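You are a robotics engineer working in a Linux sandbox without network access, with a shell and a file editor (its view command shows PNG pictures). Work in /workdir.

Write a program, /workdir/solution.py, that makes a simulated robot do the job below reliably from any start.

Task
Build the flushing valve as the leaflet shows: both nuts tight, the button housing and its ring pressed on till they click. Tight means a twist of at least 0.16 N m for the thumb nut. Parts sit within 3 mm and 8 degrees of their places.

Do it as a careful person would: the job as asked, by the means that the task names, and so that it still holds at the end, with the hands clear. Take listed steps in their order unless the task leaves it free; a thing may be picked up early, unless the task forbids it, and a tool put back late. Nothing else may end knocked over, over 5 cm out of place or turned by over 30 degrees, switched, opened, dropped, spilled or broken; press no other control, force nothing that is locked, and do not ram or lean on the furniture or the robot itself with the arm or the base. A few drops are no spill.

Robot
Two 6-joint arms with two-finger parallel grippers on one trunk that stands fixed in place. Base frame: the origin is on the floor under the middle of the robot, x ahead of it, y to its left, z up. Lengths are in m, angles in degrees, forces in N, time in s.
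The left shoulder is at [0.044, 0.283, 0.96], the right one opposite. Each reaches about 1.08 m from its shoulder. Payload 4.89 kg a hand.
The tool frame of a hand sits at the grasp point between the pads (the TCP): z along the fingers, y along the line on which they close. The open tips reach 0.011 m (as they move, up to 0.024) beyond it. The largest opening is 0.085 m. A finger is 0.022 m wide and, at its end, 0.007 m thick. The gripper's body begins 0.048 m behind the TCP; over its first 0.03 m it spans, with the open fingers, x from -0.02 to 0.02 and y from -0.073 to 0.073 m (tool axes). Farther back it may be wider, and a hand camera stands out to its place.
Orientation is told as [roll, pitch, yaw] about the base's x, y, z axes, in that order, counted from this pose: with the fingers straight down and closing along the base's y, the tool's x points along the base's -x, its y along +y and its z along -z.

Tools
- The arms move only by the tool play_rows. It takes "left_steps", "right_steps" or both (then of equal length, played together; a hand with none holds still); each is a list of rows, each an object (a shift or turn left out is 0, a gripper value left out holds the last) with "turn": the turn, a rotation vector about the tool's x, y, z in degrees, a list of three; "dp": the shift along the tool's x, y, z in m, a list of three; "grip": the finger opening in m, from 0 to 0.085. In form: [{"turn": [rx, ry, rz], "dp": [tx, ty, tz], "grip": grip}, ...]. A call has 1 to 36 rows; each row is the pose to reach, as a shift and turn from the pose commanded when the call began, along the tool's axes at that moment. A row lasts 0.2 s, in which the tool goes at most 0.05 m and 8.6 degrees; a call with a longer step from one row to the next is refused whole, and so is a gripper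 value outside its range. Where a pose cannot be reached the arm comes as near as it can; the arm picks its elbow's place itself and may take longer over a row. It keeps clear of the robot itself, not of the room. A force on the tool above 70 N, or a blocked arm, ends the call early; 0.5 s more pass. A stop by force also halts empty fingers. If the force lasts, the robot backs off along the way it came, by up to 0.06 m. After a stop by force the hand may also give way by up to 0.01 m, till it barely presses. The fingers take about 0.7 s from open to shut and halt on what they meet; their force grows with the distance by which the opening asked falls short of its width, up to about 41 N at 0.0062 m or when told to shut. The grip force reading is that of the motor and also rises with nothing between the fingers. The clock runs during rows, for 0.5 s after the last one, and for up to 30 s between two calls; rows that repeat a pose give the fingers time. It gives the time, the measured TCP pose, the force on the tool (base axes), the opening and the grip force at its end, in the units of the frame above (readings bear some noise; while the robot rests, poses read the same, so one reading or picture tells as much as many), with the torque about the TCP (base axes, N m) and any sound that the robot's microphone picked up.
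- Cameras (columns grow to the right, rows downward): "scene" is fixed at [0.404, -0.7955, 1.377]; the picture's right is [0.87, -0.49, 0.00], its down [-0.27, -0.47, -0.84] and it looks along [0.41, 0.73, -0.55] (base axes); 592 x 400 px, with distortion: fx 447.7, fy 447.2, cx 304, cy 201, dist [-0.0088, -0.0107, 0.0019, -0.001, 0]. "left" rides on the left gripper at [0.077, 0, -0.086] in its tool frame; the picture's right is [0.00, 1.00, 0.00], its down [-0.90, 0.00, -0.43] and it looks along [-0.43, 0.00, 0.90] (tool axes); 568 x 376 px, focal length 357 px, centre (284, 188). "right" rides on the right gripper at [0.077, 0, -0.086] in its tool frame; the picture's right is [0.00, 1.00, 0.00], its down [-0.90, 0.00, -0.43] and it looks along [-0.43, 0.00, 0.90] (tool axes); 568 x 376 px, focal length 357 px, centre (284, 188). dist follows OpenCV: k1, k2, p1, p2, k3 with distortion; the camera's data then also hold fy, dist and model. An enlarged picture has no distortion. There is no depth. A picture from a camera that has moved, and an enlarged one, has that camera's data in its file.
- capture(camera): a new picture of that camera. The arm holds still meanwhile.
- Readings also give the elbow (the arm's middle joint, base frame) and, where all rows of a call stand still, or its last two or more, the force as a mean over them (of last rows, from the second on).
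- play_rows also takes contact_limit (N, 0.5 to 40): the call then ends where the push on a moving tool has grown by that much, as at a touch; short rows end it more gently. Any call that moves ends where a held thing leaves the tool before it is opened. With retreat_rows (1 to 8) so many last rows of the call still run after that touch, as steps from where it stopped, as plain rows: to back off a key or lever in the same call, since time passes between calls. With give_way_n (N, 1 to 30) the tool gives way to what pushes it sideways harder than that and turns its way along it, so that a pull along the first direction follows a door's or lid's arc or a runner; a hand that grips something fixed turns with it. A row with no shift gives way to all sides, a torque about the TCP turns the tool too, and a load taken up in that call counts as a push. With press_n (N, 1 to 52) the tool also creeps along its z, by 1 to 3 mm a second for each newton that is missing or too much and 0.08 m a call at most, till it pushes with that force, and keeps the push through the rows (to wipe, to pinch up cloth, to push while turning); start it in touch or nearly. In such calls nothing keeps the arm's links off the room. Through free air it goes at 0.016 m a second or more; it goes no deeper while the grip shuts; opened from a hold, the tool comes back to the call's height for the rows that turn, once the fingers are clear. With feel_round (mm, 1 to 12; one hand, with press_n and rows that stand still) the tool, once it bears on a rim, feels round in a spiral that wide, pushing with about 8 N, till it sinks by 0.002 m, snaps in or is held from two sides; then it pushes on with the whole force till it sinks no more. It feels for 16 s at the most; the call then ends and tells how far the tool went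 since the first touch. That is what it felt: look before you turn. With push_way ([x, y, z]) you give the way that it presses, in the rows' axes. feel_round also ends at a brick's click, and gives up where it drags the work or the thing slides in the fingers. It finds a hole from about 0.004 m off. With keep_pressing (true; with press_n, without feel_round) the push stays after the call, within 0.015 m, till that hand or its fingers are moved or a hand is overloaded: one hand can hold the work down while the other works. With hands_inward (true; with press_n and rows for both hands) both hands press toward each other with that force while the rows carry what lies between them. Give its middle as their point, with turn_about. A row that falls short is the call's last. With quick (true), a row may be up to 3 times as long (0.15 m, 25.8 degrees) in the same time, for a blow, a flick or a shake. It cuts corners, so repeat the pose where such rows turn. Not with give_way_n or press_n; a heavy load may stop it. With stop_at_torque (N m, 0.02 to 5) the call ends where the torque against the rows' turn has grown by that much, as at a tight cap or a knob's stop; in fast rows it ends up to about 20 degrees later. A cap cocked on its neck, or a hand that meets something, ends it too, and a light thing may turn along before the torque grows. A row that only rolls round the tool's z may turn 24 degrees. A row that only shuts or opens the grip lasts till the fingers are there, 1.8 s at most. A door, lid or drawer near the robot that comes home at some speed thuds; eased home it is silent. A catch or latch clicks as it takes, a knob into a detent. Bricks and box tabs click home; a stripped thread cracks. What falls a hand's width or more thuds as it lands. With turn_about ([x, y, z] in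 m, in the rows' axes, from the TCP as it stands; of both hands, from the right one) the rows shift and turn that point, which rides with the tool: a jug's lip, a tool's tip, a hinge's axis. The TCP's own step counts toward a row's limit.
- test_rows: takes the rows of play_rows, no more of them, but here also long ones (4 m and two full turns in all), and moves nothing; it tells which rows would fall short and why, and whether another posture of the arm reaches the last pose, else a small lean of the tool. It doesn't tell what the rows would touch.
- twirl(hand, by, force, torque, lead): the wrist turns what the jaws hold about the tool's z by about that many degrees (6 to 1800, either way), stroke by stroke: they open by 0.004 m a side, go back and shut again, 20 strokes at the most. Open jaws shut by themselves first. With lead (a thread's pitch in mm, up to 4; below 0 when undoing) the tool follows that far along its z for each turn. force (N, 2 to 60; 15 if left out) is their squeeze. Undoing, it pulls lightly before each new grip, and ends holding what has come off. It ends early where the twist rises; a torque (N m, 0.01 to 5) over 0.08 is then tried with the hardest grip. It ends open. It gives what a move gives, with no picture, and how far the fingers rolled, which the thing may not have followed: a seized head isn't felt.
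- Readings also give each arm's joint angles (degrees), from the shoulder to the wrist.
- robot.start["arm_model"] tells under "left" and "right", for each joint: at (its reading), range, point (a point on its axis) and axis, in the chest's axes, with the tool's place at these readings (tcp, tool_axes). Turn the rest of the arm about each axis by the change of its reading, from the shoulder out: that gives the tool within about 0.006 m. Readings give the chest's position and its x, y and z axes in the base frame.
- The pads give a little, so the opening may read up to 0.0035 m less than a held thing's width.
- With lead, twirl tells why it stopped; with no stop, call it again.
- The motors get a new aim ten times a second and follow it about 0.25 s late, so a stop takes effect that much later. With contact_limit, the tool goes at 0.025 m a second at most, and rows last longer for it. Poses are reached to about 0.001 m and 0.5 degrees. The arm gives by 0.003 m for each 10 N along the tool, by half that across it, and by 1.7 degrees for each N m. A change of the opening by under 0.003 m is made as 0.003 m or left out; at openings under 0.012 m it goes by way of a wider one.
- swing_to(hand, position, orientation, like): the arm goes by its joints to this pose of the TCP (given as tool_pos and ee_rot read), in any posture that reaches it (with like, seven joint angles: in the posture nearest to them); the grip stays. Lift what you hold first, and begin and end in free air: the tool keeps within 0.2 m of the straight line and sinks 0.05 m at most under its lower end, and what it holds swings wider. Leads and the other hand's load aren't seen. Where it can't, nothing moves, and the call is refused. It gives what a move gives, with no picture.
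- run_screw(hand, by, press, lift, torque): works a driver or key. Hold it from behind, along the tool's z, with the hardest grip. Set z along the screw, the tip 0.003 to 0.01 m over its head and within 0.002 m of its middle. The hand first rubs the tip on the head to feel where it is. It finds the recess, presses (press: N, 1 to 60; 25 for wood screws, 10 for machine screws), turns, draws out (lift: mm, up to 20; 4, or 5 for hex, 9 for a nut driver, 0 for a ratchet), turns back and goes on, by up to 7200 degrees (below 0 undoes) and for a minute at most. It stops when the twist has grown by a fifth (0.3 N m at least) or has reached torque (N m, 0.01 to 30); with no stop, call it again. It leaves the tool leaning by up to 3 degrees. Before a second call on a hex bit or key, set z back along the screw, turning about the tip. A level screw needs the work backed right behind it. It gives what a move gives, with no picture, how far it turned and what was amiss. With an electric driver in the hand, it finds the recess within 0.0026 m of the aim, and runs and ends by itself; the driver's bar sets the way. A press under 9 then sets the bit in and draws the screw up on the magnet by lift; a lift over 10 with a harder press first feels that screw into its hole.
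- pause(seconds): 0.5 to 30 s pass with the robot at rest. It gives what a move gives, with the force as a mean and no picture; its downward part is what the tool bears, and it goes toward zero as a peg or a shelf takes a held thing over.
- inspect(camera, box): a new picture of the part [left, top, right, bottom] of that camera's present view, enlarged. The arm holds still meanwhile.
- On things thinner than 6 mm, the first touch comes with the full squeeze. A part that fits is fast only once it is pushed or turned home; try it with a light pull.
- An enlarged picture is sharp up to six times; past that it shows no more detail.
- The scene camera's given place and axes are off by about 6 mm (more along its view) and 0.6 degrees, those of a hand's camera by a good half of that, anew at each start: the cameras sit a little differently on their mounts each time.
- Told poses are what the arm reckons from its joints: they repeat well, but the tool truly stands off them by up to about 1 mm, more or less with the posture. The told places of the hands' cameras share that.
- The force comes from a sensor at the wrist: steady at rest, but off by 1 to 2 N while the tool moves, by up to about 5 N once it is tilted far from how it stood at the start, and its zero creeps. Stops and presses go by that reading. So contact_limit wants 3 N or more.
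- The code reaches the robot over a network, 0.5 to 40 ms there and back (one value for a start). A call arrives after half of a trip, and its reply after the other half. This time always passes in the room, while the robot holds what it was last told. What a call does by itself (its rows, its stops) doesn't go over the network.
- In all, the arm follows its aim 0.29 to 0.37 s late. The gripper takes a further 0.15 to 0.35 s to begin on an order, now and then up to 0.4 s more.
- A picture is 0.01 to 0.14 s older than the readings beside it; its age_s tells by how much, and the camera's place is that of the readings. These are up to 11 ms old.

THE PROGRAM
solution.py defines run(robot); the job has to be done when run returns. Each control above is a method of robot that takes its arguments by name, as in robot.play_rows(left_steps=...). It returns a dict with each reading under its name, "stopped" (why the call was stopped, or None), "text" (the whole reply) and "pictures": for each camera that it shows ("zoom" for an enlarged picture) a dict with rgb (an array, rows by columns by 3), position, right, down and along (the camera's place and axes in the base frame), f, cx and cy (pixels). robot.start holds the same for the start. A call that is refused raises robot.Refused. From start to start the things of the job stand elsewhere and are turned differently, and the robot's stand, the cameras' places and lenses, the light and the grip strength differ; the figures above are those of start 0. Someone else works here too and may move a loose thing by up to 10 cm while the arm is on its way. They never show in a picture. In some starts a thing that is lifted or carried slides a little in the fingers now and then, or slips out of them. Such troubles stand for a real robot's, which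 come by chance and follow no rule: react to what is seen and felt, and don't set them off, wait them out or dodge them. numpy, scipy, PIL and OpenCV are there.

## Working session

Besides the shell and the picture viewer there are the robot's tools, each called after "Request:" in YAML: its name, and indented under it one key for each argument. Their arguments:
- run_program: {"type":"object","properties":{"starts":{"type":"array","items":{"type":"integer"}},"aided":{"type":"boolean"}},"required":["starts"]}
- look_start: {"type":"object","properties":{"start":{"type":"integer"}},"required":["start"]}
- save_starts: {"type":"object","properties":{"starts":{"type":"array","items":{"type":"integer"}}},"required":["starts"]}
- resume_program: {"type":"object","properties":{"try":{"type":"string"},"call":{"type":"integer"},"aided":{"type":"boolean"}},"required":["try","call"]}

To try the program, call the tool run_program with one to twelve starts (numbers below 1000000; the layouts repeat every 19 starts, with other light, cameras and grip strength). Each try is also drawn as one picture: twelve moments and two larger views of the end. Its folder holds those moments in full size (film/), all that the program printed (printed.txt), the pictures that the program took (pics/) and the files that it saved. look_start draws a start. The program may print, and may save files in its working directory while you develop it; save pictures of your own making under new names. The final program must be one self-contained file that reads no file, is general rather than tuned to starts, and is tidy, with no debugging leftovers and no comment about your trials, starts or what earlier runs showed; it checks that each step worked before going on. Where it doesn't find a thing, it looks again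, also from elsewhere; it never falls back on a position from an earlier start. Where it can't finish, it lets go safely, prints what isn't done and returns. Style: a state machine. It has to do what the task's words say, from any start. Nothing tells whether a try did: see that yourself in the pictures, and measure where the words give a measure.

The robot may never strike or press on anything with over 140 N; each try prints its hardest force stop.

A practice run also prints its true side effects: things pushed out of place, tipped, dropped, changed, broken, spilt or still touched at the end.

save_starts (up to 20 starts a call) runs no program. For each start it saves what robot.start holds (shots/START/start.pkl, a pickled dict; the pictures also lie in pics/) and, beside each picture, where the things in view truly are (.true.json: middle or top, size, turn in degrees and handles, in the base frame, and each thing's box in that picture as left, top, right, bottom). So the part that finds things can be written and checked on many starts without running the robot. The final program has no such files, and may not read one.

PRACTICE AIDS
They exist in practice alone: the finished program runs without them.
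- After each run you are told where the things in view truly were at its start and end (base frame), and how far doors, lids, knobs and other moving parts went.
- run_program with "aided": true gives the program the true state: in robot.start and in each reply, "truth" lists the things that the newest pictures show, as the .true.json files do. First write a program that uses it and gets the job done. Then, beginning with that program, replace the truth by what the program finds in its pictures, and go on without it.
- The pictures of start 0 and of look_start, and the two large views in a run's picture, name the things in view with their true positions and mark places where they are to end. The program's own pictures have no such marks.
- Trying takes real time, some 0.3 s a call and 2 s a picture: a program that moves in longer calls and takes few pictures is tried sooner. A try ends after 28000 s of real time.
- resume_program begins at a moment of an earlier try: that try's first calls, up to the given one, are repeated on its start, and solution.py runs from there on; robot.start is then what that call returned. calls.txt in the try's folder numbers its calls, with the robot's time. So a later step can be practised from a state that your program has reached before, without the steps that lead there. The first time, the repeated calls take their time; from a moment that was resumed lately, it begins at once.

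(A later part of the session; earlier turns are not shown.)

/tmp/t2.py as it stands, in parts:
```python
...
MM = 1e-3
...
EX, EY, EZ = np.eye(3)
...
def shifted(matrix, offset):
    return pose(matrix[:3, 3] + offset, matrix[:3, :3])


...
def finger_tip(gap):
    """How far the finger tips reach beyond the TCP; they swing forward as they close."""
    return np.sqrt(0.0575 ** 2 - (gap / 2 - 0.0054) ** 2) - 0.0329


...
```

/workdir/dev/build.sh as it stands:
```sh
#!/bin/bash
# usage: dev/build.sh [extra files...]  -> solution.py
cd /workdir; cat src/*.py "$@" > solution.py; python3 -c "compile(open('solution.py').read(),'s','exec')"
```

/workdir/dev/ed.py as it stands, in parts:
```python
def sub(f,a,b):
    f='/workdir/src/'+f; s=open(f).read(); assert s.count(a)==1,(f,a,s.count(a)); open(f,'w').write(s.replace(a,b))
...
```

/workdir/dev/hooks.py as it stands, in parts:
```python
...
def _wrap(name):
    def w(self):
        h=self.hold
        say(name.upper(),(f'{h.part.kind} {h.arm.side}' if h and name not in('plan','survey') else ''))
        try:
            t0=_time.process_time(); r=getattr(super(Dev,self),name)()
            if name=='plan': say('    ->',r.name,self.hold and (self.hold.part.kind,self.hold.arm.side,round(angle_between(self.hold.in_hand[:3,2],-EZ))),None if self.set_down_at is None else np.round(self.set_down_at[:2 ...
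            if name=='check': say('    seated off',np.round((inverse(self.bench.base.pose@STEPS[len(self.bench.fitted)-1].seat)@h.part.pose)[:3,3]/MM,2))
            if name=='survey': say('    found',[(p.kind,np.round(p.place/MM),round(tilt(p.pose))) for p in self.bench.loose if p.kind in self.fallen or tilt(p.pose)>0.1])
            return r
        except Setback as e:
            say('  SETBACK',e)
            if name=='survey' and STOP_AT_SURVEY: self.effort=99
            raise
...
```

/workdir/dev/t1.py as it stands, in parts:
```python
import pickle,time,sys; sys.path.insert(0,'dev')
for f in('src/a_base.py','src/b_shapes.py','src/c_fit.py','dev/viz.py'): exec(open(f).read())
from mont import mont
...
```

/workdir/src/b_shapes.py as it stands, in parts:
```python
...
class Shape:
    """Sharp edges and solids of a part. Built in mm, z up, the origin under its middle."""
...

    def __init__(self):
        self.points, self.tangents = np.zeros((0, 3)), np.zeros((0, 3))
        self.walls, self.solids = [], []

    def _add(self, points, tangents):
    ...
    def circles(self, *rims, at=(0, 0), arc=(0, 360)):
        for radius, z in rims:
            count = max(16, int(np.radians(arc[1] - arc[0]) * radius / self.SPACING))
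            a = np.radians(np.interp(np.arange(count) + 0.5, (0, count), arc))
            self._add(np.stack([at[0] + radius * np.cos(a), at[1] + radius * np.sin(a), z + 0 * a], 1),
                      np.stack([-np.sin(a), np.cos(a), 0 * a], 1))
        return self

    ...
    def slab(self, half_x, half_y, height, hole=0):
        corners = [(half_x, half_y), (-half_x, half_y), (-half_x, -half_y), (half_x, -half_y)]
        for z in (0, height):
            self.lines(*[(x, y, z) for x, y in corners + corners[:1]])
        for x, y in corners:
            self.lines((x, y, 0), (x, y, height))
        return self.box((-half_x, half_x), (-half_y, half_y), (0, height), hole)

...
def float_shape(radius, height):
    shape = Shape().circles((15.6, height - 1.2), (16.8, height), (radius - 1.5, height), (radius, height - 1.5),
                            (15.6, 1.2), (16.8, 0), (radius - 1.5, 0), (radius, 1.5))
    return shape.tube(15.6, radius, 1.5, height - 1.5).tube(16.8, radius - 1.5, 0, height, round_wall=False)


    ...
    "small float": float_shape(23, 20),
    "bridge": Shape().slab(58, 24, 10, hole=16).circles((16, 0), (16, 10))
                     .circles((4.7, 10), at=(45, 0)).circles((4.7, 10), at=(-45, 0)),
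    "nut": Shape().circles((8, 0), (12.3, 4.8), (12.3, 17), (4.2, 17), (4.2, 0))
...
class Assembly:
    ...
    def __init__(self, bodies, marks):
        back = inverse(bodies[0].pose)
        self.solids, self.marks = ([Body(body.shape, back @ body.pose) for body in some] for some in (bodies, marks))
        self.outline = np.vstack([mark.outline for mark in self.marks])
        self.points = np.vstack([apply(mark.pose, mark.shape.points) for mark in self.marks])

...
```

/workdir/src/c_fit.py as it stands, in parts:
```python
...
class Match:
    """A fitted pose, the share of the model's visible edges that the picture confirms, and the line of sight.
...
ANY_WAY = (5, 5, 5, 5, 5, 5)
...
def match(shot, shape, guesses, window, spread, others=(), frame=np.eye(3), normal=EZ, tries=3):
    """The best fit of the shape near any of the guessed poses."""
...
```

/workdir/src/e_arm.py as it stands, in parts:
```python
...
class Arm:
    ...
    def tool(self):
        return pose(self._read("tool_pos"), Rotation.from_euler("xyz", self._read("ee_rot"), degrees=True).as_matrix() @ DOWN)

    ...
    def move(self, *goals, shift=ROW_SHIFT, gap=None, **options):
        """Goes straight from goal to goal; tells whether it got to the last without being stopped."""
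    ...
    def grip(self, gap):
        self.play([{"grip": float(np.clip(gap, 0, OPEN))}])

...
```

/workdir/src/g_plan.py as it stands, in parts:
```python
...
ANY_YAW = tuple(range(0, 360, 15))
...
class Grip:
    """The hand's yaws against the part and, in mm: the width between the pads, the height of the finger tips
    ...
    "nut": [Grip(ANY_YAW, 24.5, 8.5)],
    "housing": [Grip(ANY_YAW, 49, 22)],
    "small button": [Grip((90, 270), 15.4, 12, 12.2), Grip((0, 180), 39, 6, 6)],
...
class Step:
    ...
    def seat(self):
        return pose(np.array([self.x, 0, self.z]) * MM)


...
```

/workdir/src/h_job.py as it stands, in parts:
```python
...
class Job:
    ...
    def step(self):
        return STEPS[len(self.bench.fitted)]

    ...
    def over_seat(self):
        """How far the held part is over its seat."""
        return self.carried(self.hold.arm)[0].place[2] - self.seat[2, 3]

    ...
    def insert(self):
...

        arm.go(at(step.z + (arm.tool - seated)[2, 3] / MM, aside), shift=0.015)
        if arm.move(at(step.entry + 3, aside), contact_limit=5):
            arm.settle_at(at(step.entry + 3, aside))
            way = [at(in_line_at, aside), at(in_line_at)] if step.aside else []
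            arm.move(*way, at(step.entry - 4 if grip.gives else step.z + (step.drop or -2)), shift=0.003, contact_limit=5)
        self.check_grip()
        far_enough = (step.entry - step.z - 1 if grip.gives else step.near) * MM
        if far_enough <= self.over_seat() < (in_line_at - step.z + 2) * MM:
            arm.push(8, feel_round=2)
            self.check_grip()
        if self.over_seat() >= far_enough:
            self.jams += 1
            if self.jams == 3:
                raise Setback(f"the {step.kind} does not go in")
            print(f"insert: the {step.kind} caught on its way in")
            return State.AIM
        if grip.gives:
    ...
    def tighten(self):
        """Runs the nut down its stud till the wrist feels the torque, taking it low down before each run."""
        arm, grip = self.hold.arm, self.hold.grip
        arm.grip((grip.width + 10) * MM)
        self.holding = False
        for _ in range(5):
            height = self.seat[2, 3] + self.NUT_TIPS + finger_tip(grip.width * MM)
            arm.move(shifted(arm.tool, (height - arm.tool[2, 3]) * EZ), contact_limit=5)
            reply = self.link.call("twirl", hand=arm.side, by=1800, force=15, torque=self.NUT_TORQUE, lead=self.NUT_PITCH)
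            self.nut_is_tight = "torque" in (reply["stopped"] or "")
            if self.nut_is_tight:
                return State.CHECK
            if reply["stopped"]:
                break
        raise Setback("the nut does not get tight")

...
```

```bash
cd /workdir && for p in 020 021 024 025 026 027 033 037; do dev/sum.sh $p | grep -E "==|in hand change|LOST" | awk '/==/{n=$2; next} {print n, $0}' | sed 's/  */ /g' | cut -c1-150; done; cat src/c_fit.py | sed -n '120,196p'
```

```text
020_start1 #495 AIM large button right: in hand change [-1.23 -0.09 2.38] [0.1 1.9 0.2]
020_start3 #535 AIM large button right: in hand change [-0.46 0.15 1.67] [ 0.1 2.1 -0.1]
020_start6 #330 AIM bridge right: LOST/THUD z [0.8572, -0.1619, 0.9416] gap 0.0368
020_start7 #196 SET_DOWN pipe left: LOST/THUD z [0.9104, 0.1089, 0.9881] gap 0.0
021_start0 #146 SET_DOWN large float left: in hand change [-0.95 -0.33 -1.85] [0.4 1.2 0. ]
021_start12 #118 SET_DOWN bridge right: in hand change [-0.19 2.14 0.63] [-0.2 0.2 -0.1]
021_start6 #391 AIM bridge right: in hand change [-0.01 -0. 4.09] [-0.1 0.2 0.1]
021_start9 #309 AIM bridge right: LOST/THUD z [0.941, -0.3569, 0.9363] gap 0.02
024_start2 #459 AIM housing right: LOST/THUD z [0.6921, -0.2812, 0.9592] gap 0.0151
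024_start2 #574 AIM small button right: in hand change [-1.24 -0.25 2.73] [0.3 2.1 0.3]
025_start14 #251 AIM large float left: LOST/THUD z [0.8121, 0.2113, 0.9547] gap 0.0168
025_start14 #527 AIM large button right: in hand change [-1.15 -0.52 0.3 ] [-0.1 2.2 0.4]
025_start14 #617 RECOVER large button right: LOST/THUD z [0.7601, -0.1244, 0.8033] gap 0.0
025_start16 #144 SET_DOWN pipe left: in hand change [ 0.23 -0.13 15.67] [0.4 0.3 0. ]
025_start16 #197 SET_DOWN bridge right: in hand change [-0.28 2.68 1.64] [-0.3 0.1 0.2]
025_start16 #217 AIM seal right: in hand change [ 3.09 0.01 -3.92] [0. 1. 0.]
025_start16 #250 SET_DOWN seal right: in hand change [-3.48 -0.09 4.2 ] [-0. -0.5 0. ]
025_start16 #316 SET_DOWN housing right: LOST/THUD z [0.795, -0.369, 0.9121] gap 0.0343
025_start16 #446 SET_DOWN housing right: in hand change [-1.45 0.51 1.92] [ 0.1 -0.1 0. ]
025_start19 #348 AIM seal left: in hand change [-1.39 0.85 -1.07] [ -0. -24.2 0. ]
025_start19 #355 SET_DOWN seal left: in hand change [ 1.39 -0.75 2.41] [-0.1 23.9 -0. ]
025_start20 #494 AIM small button right: in hand change [-0.07 0.12 2.26] [-0.2 -0.1 -0.3]
025_start21 #624 AIM small button right: LOST/THUD z [0.772, -0.4094, 0.8259] gap 0.0
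025_start21 #727 RECOVER small button right: LOST/THUD z [0.7883, -0.4413, 0.8275] gap 0.0
025_start21 #779 RECOVER small button right: LOST/THUD z [0.7899, -0.4551, 0.8218] gap 0.0
025_start21 #832 SET_DOWN small button right: LOST/THUD z [0.7553, -0.5139, 0.8139] gap 0.0
025_start21 #943 SET_DOWN small button right: in hand change [-0.79 0.16 1.88] [ 0. -0.7 -0. ]
025_start21 #961 AIM small button right: LOST/THUD z [0.8491, -0.2529, 0.9224] gap 0.0
025_start21 #1013 SET_DOWN small button right: LOST/THUD z [0.8528, -0.2705, 0.8043] gap 0.0
025_start21 #1068 SET_DOWN small button right: in hand change [-1.02 -0.79 1.41] [-0.1 2.6 0.2]
026_start1 #230 SET_DOWN seal left: in hand change [0.51 0.38 5.12] [-0.1 0.5 -0. ]
026_start10 #122 SET_DOWN pipe left: in hand change [-15.05 0.29 -5.2 ] [ 0.1 -5.4 -0. ]
026_start10 #221 SET_DOWN bridge right: LOST/THUD z [0.9049, -0.2223, 0.8177] gap 0.0
026_start10 #310 AIM seal right: LOST/THUD z [0.7489, -0.1298, 0.9482] gap 0.0391
026_start10 #723 SET_DOWN seal right: in hand change [-4.46 8.09 2.13] [-0. 0.5 0. ]
026_start16 #212 SET_DOWN bridge right: in hand change [-0.42 2.8 0.47] [-0.3 0.1 0.1]
026_start16 #231 AIM seal right: LOST/THUD z [0.8689, -0.1449, 0.9472] gap 0.0389
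026_start16 #694 SET_DOWN seal right: LOST/THUD z [0.8486, -0.218, 0.958] gap 0.0532
026_start16 #1059 AIM pipe right: LOST/THUD z [0.8313, -0.0867, 1.0249] gap 0.0435
026_start16 #1148 SET_DOWN pipe left: in hand change [-16.88 0.56 17.82] [0.1 7.4 0. ]
026_start16 #1197 AIM large float right: LOST/THUD z [0.8089, -0.0747, 0.9546] gap 0.0689
026_start16 #1382 AIM small float right: LOST/THUD z [0.7692, -0.1284, 0.9425] gap 0.0605
026_start16 #1471 AIM bridge right: LOST/THUD z [0.915, -0.384, 0.94] gap 0.0629
026_start18 #267 AIM large float right: LOST/THUD z [0.8074, -0.0149, 0.9541] gap 0.068
026_start18 #413 AIM bridge right: LOST/THUD z [0.897, -0.2428, 0.9392] gap 0.0628
026_start18 #637 AIM housing right: LOST/THUD z [0.7553, -0.2054, 0.9631] gap 0.0625
026_start3 #310 AIM seal right: LOST/THUD z [0.859, -0.1347, 0.9473] gap 0.0384
026_start3 #630 SET_DOWN seal right: LOST/THUD z [0.6588, -0.0883, 0.8827] gap 0.0248
026_start5 #329 AIM pipe right: LOST/THUD z [0.8634, -0.187, 1.0246] gap 0.0436
027_start1 #221 AIM pipe right: LOST/THUD z [0.7653, -0.0865, 1.0242] gap 0.0445
027_start1 #222 AIM pipe right: LOST/THUD z None gap None
027_start12 #150 SET_DOWN bridge right: in hand change [-0.2 3.31 0.48] [-0. -0.1 0.1]
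027_start12 #284 AIM large float left: LOST/THUD z [0.7447, 0.0042, 0.9559] gap 0.0676
027_start12 #466 AIM small float left: LOST/THUD z [0.7448, 0.0149, 0.9445] gap 0.0604
027_start12 #556 AIM bridge right: LOST/THUD z [0.8307, -0.1149, 0.9397] gap 0.0616
027_start12 #641 AIM nut right: LOST/THUD z [0.7743, 0.0075, 0.9499] gap 0.0384
027_start12 #779 AIM housing right: LOST/THUD z [0.7413, 0.0421, 0.9646] gap 0.0624
027_start15 #144 SET_DOWN bridge left: in hand change [-0.47 -2.81 0.16] [ 0.2 -0.4 0.3]
027_start15 #241 RECOVER seal left: LOST/THUD z [0.8601, 0.117, 0.9473] gap 0.0444
027_start16 #214 SET_DOWN bridge right: in hand change [-0.4 2.88 0.14] [-0.1 -0. 0.2]
027_start18 #209 AIM seal right: LOST/THUD z [0.7142, 0.0261, 0.9295] gap 0.0376
027_start5 #160 PICK seal right: LOST/THUD z [0.6377, -0.0326, 0.7707] gap 0.0211
033_start23 #304 AIM pipe right: in hand change [1. 0.97 3.51] [0.1 0.3 0. ]
033_start35 #215 SET_DOWN bridge right: in hand change [-0.25 2.32 -0.07] [-0.4 -0.1 0.1]
033_start37 #242 AIM pipe right: LOST/THUD z [0.7665, 0.0785, 0.9529] gap 0.0
033_start37 #309 SET_DOWN pipe right: in hand change [-3.29 0.7 -5.27] [-0.4 -4.1 -0. ]
033_start37 #376 SET_DOWN pipe right: in hand change [-3.58 -0.24 4.61] [-0.7 -0.9 -0. ]
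033_start37 #394 AIM pipe right: LOST/THUD z [0.8097, -0.392, 0.9478] gap 0.0
037_start31 #121 SET_DOWN bridge right: in hand change [-0.02 1.94 0.53] [-0.1 0.4 0.1]
037_start34 #171 SET_DOWN bridge left: in hand change [-0.4 -2.2 -0.16] [ 0.5 -0.4 -0.1]
037_start34 #332 AIM bridge left: in hand change [-0.17 -0.09 5.94] [-0.1 -0.5 0.2]
037_start36 #659 AIM large button right: LOST/THUD z [0.7071, -0.1049, 0.9859] gap 0.0099
037_start36 #660 RECOVER large button right: LOST/THUD z [0.7068, -0.1044, 0.9858] gap 0.0577
037_start38 #473 AIM housing right: in hand change [3.52 0.23 0.71] [ 0.4 0.6 -0. ]
037_start38 #531 AIM large button right: LOST/THUD z [0.7097, -0.1659, 0.9502] gap 0.0
037_start39 #407 AIM housing right: in hand change [ 0.1 -0.47 9.5 ] [ 0. 0.8 -0. ]
037_start39 #415 INSERT housing right: LOST/THUD z [0.8105, -0.1594, 0.9468] gap 0.0
037_start40 #371 PICK bridge right: LOST/THUD z [0.7753, -0.2072, 0.7785] gap 0.0367
    worst_direction = np.linalg.eigvals(np.linalg.solve(normals.T @ normals + np.eye(2), normals.T * confirmed @ normals)).real.min()
    facing = ~body.hides(apply(body.pose, body.shape.points), shot.eye)
    return Match(current, confirmed.mean(), unit(np.average(points, 0, weights + 1e-6) - shot.eye),
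                 worst_direction * min(1, len(points) / (0.7 * facing.sum())))


def slide_search(shot, body, window, others=(), normal=EZ):
    """Slides the body's edges over the picture, up to window (m) each way.

    Gives the best few (score, pose), each shifted within the plane with this normal."""
    points, pixels, normals = shot.visible_edges(body, others)
    if len(points) < FEWEST_EDGES:
        return []
    middle = points.mean(0)
    shrink = max(1, int(round(shot.scale(middle) * MM / 2.2)))
    slopes = shot.slopes(shrink)
    half = int(np.ceil(window * shot.scale(middle) / shrink))
    pick = np.linspace(0, len(points) - 1, min(len(points), 260)).astype(int)
    cells = np.rint((pixels[pick] + 0.5) / shrink - 0.5).astype(int)
    bins = np.rint(np.arctan2(normals[pick, 1], normals[pick, 0]) / np.pi * 12).astype(int) % 12
    scores = np.zeros((2 * half + 1, 2 * half + 1), np.float32)
    height, width = slopes.shape[1:]
    for (u, v), way in zip(cells - half, bins):
        left, top = max(u, 0), max(v, 0)
        patch = slopes[way, top:min(v + 2 * half + 1, height), left:min(u + 2 * half + 1, width)]
        scores[top - v:top - v + patch.shape[0], left - u:left - u + patch.shape[1]] += patch
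    peaks = np.argwhere(scores == ndimage.maximum_filter(scores, 5))
    found = []
    for v, u in sorted(peaks, key=lambda peak: -scores[tuple(peak)])[:2]:
        flat = (shot.project(middle) + (np.array([u, v]) - half) * shrink - shot.centre) / shot.f
        ray = shot.camera[:3, :3] @ np.append(flat, 1)
        spot = shot.eye + ray * ((middle - shot.eye) @ normal) / (ray @ normal)
        found.append((scores[v, u] / len(pick), shifted(body.pose, spot - middle)))
    return found


def match(shot, shape, guesses, window, spread, others=(), frame=np.eye(3), normal=EZ, tries=3):
    """The best fit of the shape near any of the guessed poses."""
    starts = [found for guess in guesses
              for found in slide_search(shot, Body(shape, guess), window, others, normal)]
    starts.sort(key=lambda found: -found[0])
    fits = [refine(shot, Body(shape, start), spread, others, frame) for _, start in starts[:tries]]
    return max(fits, key=Match.merit, default=Match(guesses[0]))


def climb(shot, shape, fit, others=()):
    """Tries other tilts and distances round a fit, and the other side up, for as long as that improves it."""
    top = shape.outline[:, 2].max()
    flips = [turned_about(pose(), z * EZ, turn(EX, 180)) for z in (2 * MM, top / 2, top - 2 * MM)]
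    while fit.certainty > 0.05:
        middle = apply(fit.pose, shape.outline.mean(0))
        guesses = [turned_about(fit.pose, middle, turn(axis, angle)) for axis in np.eye(3) for angle in (-12, -5, 5, 12)]
        guesses += [shifted(fit.pose, distance * MM * fit.sight) for distance in (-16, -8, 0, 8)]
        better = max(match(shot, shape, guesses, 0.005, ANY_WAY, others, tries=8),
                     match(shot, shape, [fit.pose @ flip for flip in flips], 0.005, ANY_WAY, others), key=Match.merit)
        if better.merit() < fit.merit() + 0.05:
            break
        fit = better
    return fit


def solve_mount(views, mount, target):
    """The camera's pose on the tool that best explains the views of one target, the target's pose,
    and each view's miss (m). A view is the tool's pose and the target's pose in the camera's frame."""
    points = np.array(list(product((-0.05, 0.05), (-0.05, 0.05), (0.0, 0.02))) + [(-POST_X, 0, 0.15), (POST_X, 0, 0.15)])

    def changed(start, change):
        return start @ pose(change[:3] * MM, turn(change[3:], 1))

    def misses(change):
        seen = [apply(in_camera, points) for _, in_camera in views]
        expected = [apply(inverse(tool @ changed(mount, change[:6])) @ changed(target, change[6:]), points) for tool, _ in views]
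        return np.array([a[:, :2] - b[:, :2] * a[:, 2:] / b[:, 2:] for a, b in zip(seen, expected)])

    usual = np.array([3, 3, 3, 0.5, 0.5, 0.5, 20, 20, 2, 0.1, 0.1, 5])
    change = least_squares(lambda x: np.append(misses(x) / (0.5 * MM), x / usual), np.zeros(12), loss="soft_l1").x
    return changed(mount, change[:6]), changed(target, change[6:]), np.sqrt((misses(change) ** 2).mean((1, 2)))
```

```bash
cd /workdir && grep -H "" runs/03[37]*/printed.txt | cut -c6-150; dev/sum.sh 037 | grep -E "==|over seat|feel" | cut -c1-120; sed -n 1,119p src/c_fit.py
```

```text
033_start23/printed.txt:pick: the small float is not where it was
033_start23/printed.txt:insert: the large button caught on its way in
033_start24/printed.txt:pick: the nut is not where it was
033_start25/printed.txt:insert: the nut caught on its way in
033_start25/printed.txt:check: the base is not where it was
033_start26/printed.txt:check: the base is not where it was
033_start27/printed.txt:pick: the seal is not where it was
033_start27/printed.txt:insert: the large button caught on its way in
033_start27/printed.txt:insert: the large button caught on its way in
033_start27/printed.txt:insert: the large button does not go in
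033_start27/printed.txt:insert: the large button caught on its way in
033_start37/printed.txt:aim: the right arm was stopped: stopped in row 5 (right hand): the held thing left the tool; the commanded pose is now th
033_start37/printed.txt:aim: the right arm was stopped: stopped in row 6 (right hand): the held thing left the tool; the commanded pose is now th
033_start37/printed.txt:insert: the large button caught on its way in
033_start37/printed.txt:insert: the large button caught on its way in
033_start37/printed.txt:insert: the large button does not go in
037_start28/printed.txt:pick: the seal is not where it was
037_start33/printed.txt:pick: the small button is not where it was
037_start34/printed.txt:insert: the bridge is not in the fingers
037_start36/printed.txt:pick: the bridge is not where it was
037_start36/printed.txt:plan: no hand gets at what is needed next
037_start36/printed.txt:aim: the right arm was stopped: stopped in row 13 (right hand): the held thing left the tool; the commanded pose is now t
037_start36/printed.txt:survey: not found on the table: large button
037_start36/printed.txt:Not done: large button, ring
037_start38/printed.txt:tighten: the nut does not get tight
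037_start38/printed.txt:aim: the right arm was stopped: stopped in row 9 (right hand): the held thing left the tool; the commanded pose is now th
037_start39/printed.txt:insert: the housing is not in the fingers
037_start40/printed.txt:pick: the bridge did not come up
== 037_start28 [1154.6 #608] 
== 037_start29 [1054.5 #533] 
  #483 INSERT large button right: over seat 7.95 F [ 0. -0.8 -1.8]
  #484 INSERT large button right: play_rows {'press_n': 8, 'feel_round': 2} stopped= None []
  #512 INSERT ring right: over seat 12.10 F [-0.4 -0.6 -2.5]
  #513 INSERT ring right: play_rows {'press_n': 8, 'feel_round': 2} stopped= None []
== 037_start30 [1044.5 #527] 
  #170 INSERT seal left: play_rows {'press_n': 8, 'feel_round': 2} stopped= the force on the tool passed its limit at 70
== 037_start31 [1070.3 #535] 
== 037_start32 [1162.9 #602] 
  #552 INSERT large button left: over seat 7.95 F [-0.5 -0.5 0.5]
  #553 INSERT large button left: play_rows {'press_n': 8, 'feel_round': 2} stopped= None []
== 037_start33 [1176.7 #588] 
  #434 INSERT nut right: over seat 12.16 F [-0.1 0.7 0.7]
  #435 INSERT nut right: play_rows {'press_n': 8, 'feel_round': 2} stopped= None []
== 037_start34 [1085.8 #586] 
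  #476 INSERT housing left: over seat 10.28 F [ 0.1 -0.4 1.7]
  #477 INSERT housing left: play_rows {'press_n': 8, 'feel_round': 2} stopped= it sank and bears again, or is held from 
== 037_start36 [1327.8 #738] 
== 037_start38 [1371.1 #707] 
== 037_start39 [1083.2 #575] 
== 037_start40 [1219.2 #644] 
== 037_start41 [1129.4 #584] 

# ---------------------------------------------------------------- matching models to pictures

class Shot:
    """A picture, the pose of its camera (axes: right, down, along) and the bodies that may hide things in it."""

    def __init__(self, picture, camera, blockers=()):
        self.rgb, self.f = picture["rgb"], picture["f"]
        self.centre = np.array([picture["cx"], picture["cy"]]) - 0.5
        self.size = np.array(self.rgb.shape[1::-1])
        self.camera, self.eye, self.blockers = camera, camera[:3, 3], list(blockers)
        self.tone = cv2.GaussianBlur(np.sqrt(self.rgb.astype(np.float32) * 255), (0, 0), 1.0)
        self._slopes = {}

    def project(self, points):
        own = (points - self.eye) @ self.camera[:3, :3]
        return self.f * own[..., :2] / np.maximum(own[..., 2:], 1e-3) + self.centre

    def on_plane(self, pixels, height):
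        """Where the rays through the pixels meet the level plane at this height."""
        flat = (np.asarray(pixels, float) - self.centre) / self.f
        rays = np.concatenate([flat, np.ones_like(flat[..., :1])], -1) @ self.camera[:3, :3].T
        return self.eye + rays * (height - self.eye[2]) / np.minimum(rays[..., 2:], -1e-3)

    def scale(self, points):
        """Pixels per metre at the points."""
        return self.f / np.maximum((points - self.eye) @ self.camera[:3, 2], 1e-3)

    def shows(self, pixels, border=0):
        return np.all((pixels >= border) & (pixels <= self.size - 1 - border), axis=-1)

    def visible_edges(self, body, others=()):
        """The body's unhidden edge points, with their pixels and their normals in the picture."""
        points, tangents = body.shape.edges_from(apply(inverse(body.pose), self.eye))
        points, tangents = apply(body.pose, points), tangents @ body.pose[:3, :3].T
        keep = self.shows(self.project(points), 4)
        for blocker in [body, *others, *self.blockers]:
            if keep.any():
                keep[keep] = ~blocker.hides(points[keep], self.eye)
        points, tangents = points[keep], tangents[keep]
        pixels = self.project(points)
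        along = self.project(points + tangents * MM) - pixels
        keep = norm(along) > 0.25 * MM * self.scale(points)
        return points[keep], pixels[keep], unit(along[keep])[:, ::-1] * [1, -1]

    def edges_near(self, pixels, normals, reach):
        """Offset along each normal to the best edge within reach (pixels), and its strength."""
        steps = np.arange(-np.ceil(reach) - 1, np.ceil(reach) + 1.01, 0.5)
        profile = 0
        for aside in (-1.5, 0, 1.5):
            spots = (pixels + aside * normals[:, ::-1] * [1, -1])[:, None] + normals[:, None] * steps[:, None]
            spots = spots.astype(np.float32)
            profile = profile + cv2.remap(self.tone, spots[..., 0], spots[..., 1], cv2.INTER_LINEAR,
                                          borderMode=cv2.BORDER_REPLICATE) / 3
        slope, steps = norm(profile[:, 2:] - profile[:, :-2]), steps[1:-1]
        left, middle, right = slope[:, :-2], slope[:, 1:-1], slope[:, 2:]
        worth = np.sqrt(middle) * np.exp(-(steps[1:-1] / reach) ** 2) * ((middle >= left) & (middle > right))
        best = np.arange(len(pixels)), worth.argmax(1)
        left, middle, right = left[best], middle[best], right[best]
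        between = np.clip(0.5 * (left - right) / np.minimum(left - 2 * middle + right, -1e-6), -0.5, 0.5)
        return steps[1:-1][best[1]] + 0.5 * between, middle * (worth[best] > 0)

    def slopes(self, shrink):
        """How clearly an edge of each of 12 directions runs through each pixel of the shrunk picture."""
        if shrink not in self._slopes:
            small = cv2.resize(self.tone, None, fx=1 / shrink, fy=1 / shrink, interpolation=cv2.INTER_AREA)
            dx, dy = cv2.Sobel(small, cv2.CV_32F, 1, 0) / 8, cv2.Sobel(small, cv2.CV_32F, 0, 1) / 8
            across = np.array([norm(dx * np.cos(a) + dy * np.sin(a)) for a in np.arange(12) * np.pi / 12])
            clear = np.maximum(across - 1.5 * np.roll(across, 6, axis=0), 0)
            self._slopes[shrink] = (clear / (clear + 6)).astype(np.float32)
        return self._slopes[shrink]


@dataclass
class Match:
    """A fitted pose, the share of the model's visible edges that the picture confirms, and the line of sight.
    Its certainty is that share for the edges of the worst direction, lessened if much of the model is out of sight."""
    pose: np.ndarray
    support: float = 0.0
    sight: np.ndarray = None
    certainty: float = 0.0

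    def merit(self):
        return self.support + self.certainty

    def standing_at(self, height):
        """The upright pose at a known height on the line of sight; a picture tells distance poorly."""
        return level(shifted(self.pose, self.sight * (height - self.pose[2, 3]) / self.sight[2]))


EDGE_STRENGTH, FEWEST_EDGES = 2.0, 20
ANY_WAY = (5, 5, 5, 5, 5, 5)


def refine(shot, body, spread, others=(), frame=np.eye(3)):
    """Fits the body's edges to those of the picture.

    spread: how far it may shift (mm) along and turn (degrees) about the axes of the frame."""
    stiffness = 1 / np.concatenate([np.array(spread[:3]) * MM, np.radians(spread[3:])]) ** 2
    current, moved = body.pose, np.zeros(6)
    for reach in np.array([1.2, 0.7, 0.4, 0.3]) * MM:
        pivot = apply(current, body.shape.outline.mean(0))
        points, pixels, normals = shot.visible_edges(Body(body.shape, current), others)
        if len(points) < FEWEST_EDGES:
            return Match(body.pose)
        scale = shot.scale(points)
        offsets, strengths = shot.edges_near(pixels, normals, max(2.0, reach * np.median(scale)))
        depthward = -((pixels - shot.centre) * normals).sum(1) / shot.f
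        sideways = np.column_stack([normals, depthward]) @ shot.camera[:3, :3].T
        slopes = np.hstack([sideways @ frame, np.cross(points - pivot, sideways) @ frame])
        misses, weights, step = offsets / scale, np.clip(strengths / EDGE_STRENGTH - 0.7, 0, 1), np.zeros(6)
        for _ in range(6):
            trust = weights / (1 + ((misses - slopes @ step) / (0.4 * reach)) ** 2) / (0.6 * MM) ** 2
            step = np.linalg.solve(slopes.T * trust @ slopes + np.diag(stiffness),
                                   slopes.T @ (trust * misses) - stiffness * moved)
        moved += step
        current = shifted(turned_about(current, pivot, Rotation.from_rotvec(frame @ step[3:]).as_matrix()),
                          frame @ step[:3])
    confirmed = (strengths > EDGE_STRENGTH) & (np.abs(offsets) < np.maximum(1.0, reach * scale))
```

```bash
cd /workdir && cp -r src /tmp/src_037 && cat > /tmp/e.py <<'P'
from ed import *
sub('h_job.py','''        if far_enough <= self.over_seat() < (in_line_at - step.z + 2) * MM:
''','''        if not grip.gives and far_enough <= self.over_seat() < (in_line_at - step.z + 2) * MM:
''')
sub('h_job.py','''        arm.grip((grip.width + 10) * MM)
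        self.holding = False
        for _ in range(5):
            height = self.seat[2, 3] + self.NUT_TIPS + finger_tip(grip.width * MM)
            arm.move(shifted(arm.tool, (height - arm.tool[2, 3]) * EZ), contact_limit=5)
''','''        height = self.seat[2, 3] + self.NUT_TIPS + finger_tip(grip.width * MM)
        self.holding = False
        for _ in range(6):
            if arm.gap < (grip.width + 6) * MM:
                arm.grip((grip.width + 10) * MM)
            arm.move(shifted(arm.tool, (height - arm.tool[2, 3]) * EZ), contact_limit=5)
''')
sub('h_job.py','''            if reply["stopped"]:
                break
''','''            if reply["stopped"] and "shut on nothing" not in reply["stopped"]:
                break
''')
sub('b_shapes.py','''    def __init__(self):
        self.points, self.tangents = np.zeros((0, 3)), np.zeros((0, 3))
        self.walls, self.solids = [], []
''','''    def __init__(self, same_upside_down=False):
        self.points, self.tangents = np.zeros((0, 3)), np.zeros((0, 3))
        self.walls, self.solids, self.same_upside_down = [], [], same_upside_down
''')
sub('b_shapes.py','''    shape = Shape().circles((15.6, height - 1.2), (16.8, height), (radius - 1.5, height), (radius, height - 1.5),
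                            (15.6, 1.2), (16.8, 0), (radius - 1.5, 0), (radius, 1.5))
''','''    shape = Shape(same_upside_down=True)
    shape.circles((15.6, height - 1.2), (16.8, height), (radius - 1.5, height), (radius, height - 1.5),
                  (15.6, 1.2), (16.8, 0), (radius - 1.5, 0), (radius, 1.5))
''')
sub('b_shapes.py','''"bridge": Shape().slab(58, 24, 10, hole=16).circles((16, 0), (16, 10))
                     .circles(''','''"bridge": Shape(same_upside_down=True).slab(58, 24, 10, hole=16).circles((16, 0), (16, 10))
                                          .circles(''')
sub('c_fit.py','''for z in (2 * MM, top / 2, top - 2 * MM)]
''','''for z in (2 * MM, top / 2, top - 2 * MM)
             if not shape.same_upside_down]
''')
sub('c_fit.py','''        better = max(match(shot, shape, guesses, 0.005, ANY_WAY, others, tries=8),
                     match(shot, shape, [fit.pose @ flip for flip in flips], 0.005, ANY_WAY, others), key=Match.merit)
''','''        better = match(shot, shape, guesses, 0.005, ANY_WAY, others, tries=8)
        if flips:
            better = max(better, match(shot, shape, [fit.pose @ flip for flip in flips], 0.005, ANY_WAY, others), key=Match.merit)
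''')
sub('g_plan.py','"housing": [Grip(ANY_YAW, 49, 22)],','"housing": [Grip(ANY_YAW, 49, 12)],')
P
PYTHONPATH=dev python3 /tmp/e.py && sed -i "s/if name=='survey' and STOP_AT_SURVEY: self.effort=99/if name=='survey' and STOP_AT_SURVEY: self.effort+=40/" dev/hooks.py && cat dev/dry.sh && time dev/dry.sh 2>&1 | tail -25 | cut -c1-200
```

```text
#!/bin/bash
cd /workdir; cat src/*.py dev/truth.py dev/t2.py > /tmp/t2.py; (python3 /tmp/t2.py 'range(0,19,2)' > /tmp/o1 2>&1 & python3 /tmp/t2.py 'range(1,19,2)' > /tmp/o2 2>&1; wait); sort -n /tmp/o1 /tmp/o2
0 n=12; cal l0.86; pipe:l0 g0 t0>0 17cm; large float:l0 g0 t0>0 27cm; drag l45 [-16. -15.]; cal l0.77; cal r0.82 1.7s
1 n=12; cal r0.80; small float:r15 g0 t0>0 7cm; large button:r15 g0 t0>0 25cm; cal l0.95; seal:l0 g0 t0>0 20cm 0.8s
2 n=12; cal r0.97; seal:r0 g0 t0>0 18cm; large button:r0 g0 t0>0 17cm; drag r60 [-22.  -2.]; cal l0.82; cal r0.75 1.7s
3 n=12; cal l0.93; pipe:l15 g0 t0>0 16cm; large float:l0 g0 t0>0 17cm; cal r0.82; bridge:r15 g0 t0>0 27cm; small button:r15 g0 t0>0 6cm; housing:r15 g0 t0>0 17cm 0.4s
4 n=12; cal l1.04; small float:l0 g0 t0>0 8cm; drag l60 [-19.  11.]; cal l0.82; cal r0.81 1.5s
5 n=12; cal r0.86; drag r60 [-5. -0.]; cal r0.81; large float:r15 g0 t0>0 7cm 1.8s
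6 n=12; cal r0.84; pipe:r0 g0 t0>0 21cm; small button:r0 g0 t0>0 17cm; drag r60 [-9.  6.]; cal l0.82; large button:l30 g0 t0>0 13cm; cal r0.79 2.6s
7 n=12; cal l0.97; small float:l0 g0 t0>0 22cm; cal r0.91; nut:r0 g0 t0>0 7cm; drag r60 [-14.   7.]; cal l0.82; pipe:l15 g0 t0>0 5cm; cal r0.82 2.0s
8 n=12; cal l0.91; small button:l0 g0 t0>0 14cm; cal r0.94; nut:r0 g0 t0>0 6cm; drag r60 [-13.  -3.]; cal l0.82; pipe:l15 g0 t0>0 4cm; cal r0.82; bridge:r15 g0 t0>0 20cm 2.5s
9 n=12; cal r0.84; drag r60 [-1. -1.]; cal l1.00; pipe:l45 g0 t0>0 24cm; cal r0.82 2.4s
10 n=12; cal l0.85; pipe:l30 g0 t0>0 22cm; small float:l0 g0 t0>0 14cm; cal r0.71; seal:r45 g0 t0>0 29cm 1.2s
11 n=12; cal l0.89; small button:l0 g0 t0>0 17cm; drag l60 [-14.   1.]; cal l0.77; cal r0.82 2.7s
12 n=12; cal r0.79; bridge:r30 g1 t0>0 11cm; small button:r30 g0 t0>0 16cm; cal l0.76; seal:l15 g0 t0>0 9cm 0.5s
13 n=12; cal l0.90; large button:l0 g0 t0>0 10cm; cal r0.81; drag r60 [-6.  6.]; bridge:r15 g0 t0>0 5cm; cal l0.82; nut:l30 g0 t0>0 14cm; nut:r45 g0 t0>0 18cm 2.9s
14 n=12; cal l0.92; drag l60 [-17.   3.]; cal r0.82; small button:r15 g0 t0>0 5cm; cal l0.75 2.7s
15 n=12; cal l0.84; drag l60 [-3.  0.]; cal l0.81; pipe:l30 g0 t0>0 14cm; bridge:l45 g1 t0>0 31cm; cal r0.94; housing:r0 g0 t0>0 6cm 3.1s
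16 n=12; cal r0.89; small float:r0 g0 t0>0 11cm; drag r60 [-7. -2.]; cal l0.96; pipe:l0 g0 t0>0 15cm; cal r0.82; bridge:r0 g2 t0>0 6cm 1.9s
17 n=12; cal l1.05; seal:l0 g0 t0>0 12cm; pipe:l15 g0 t0>0 6cm; cal r0.92; drag r60 [-18.  16.]; cal l0.81; nut:l15 g0 t0>0 14cm; cal r0.81 1.6s
18 n=12; cal r0.93; drag r60 [-9. -9.]; cal l0.94; large float:l0 g0 t0>0 18cm; cal r0.81; small button:r0 g0 t0>0 5cm 2.3s
real	0m59.440s
user	1m55.069s
sys	0m1.530s
```

```bash
cd /workdir && dev/build.sh dev/truth.py dev/hooks.py
```

```text
(no output)
```

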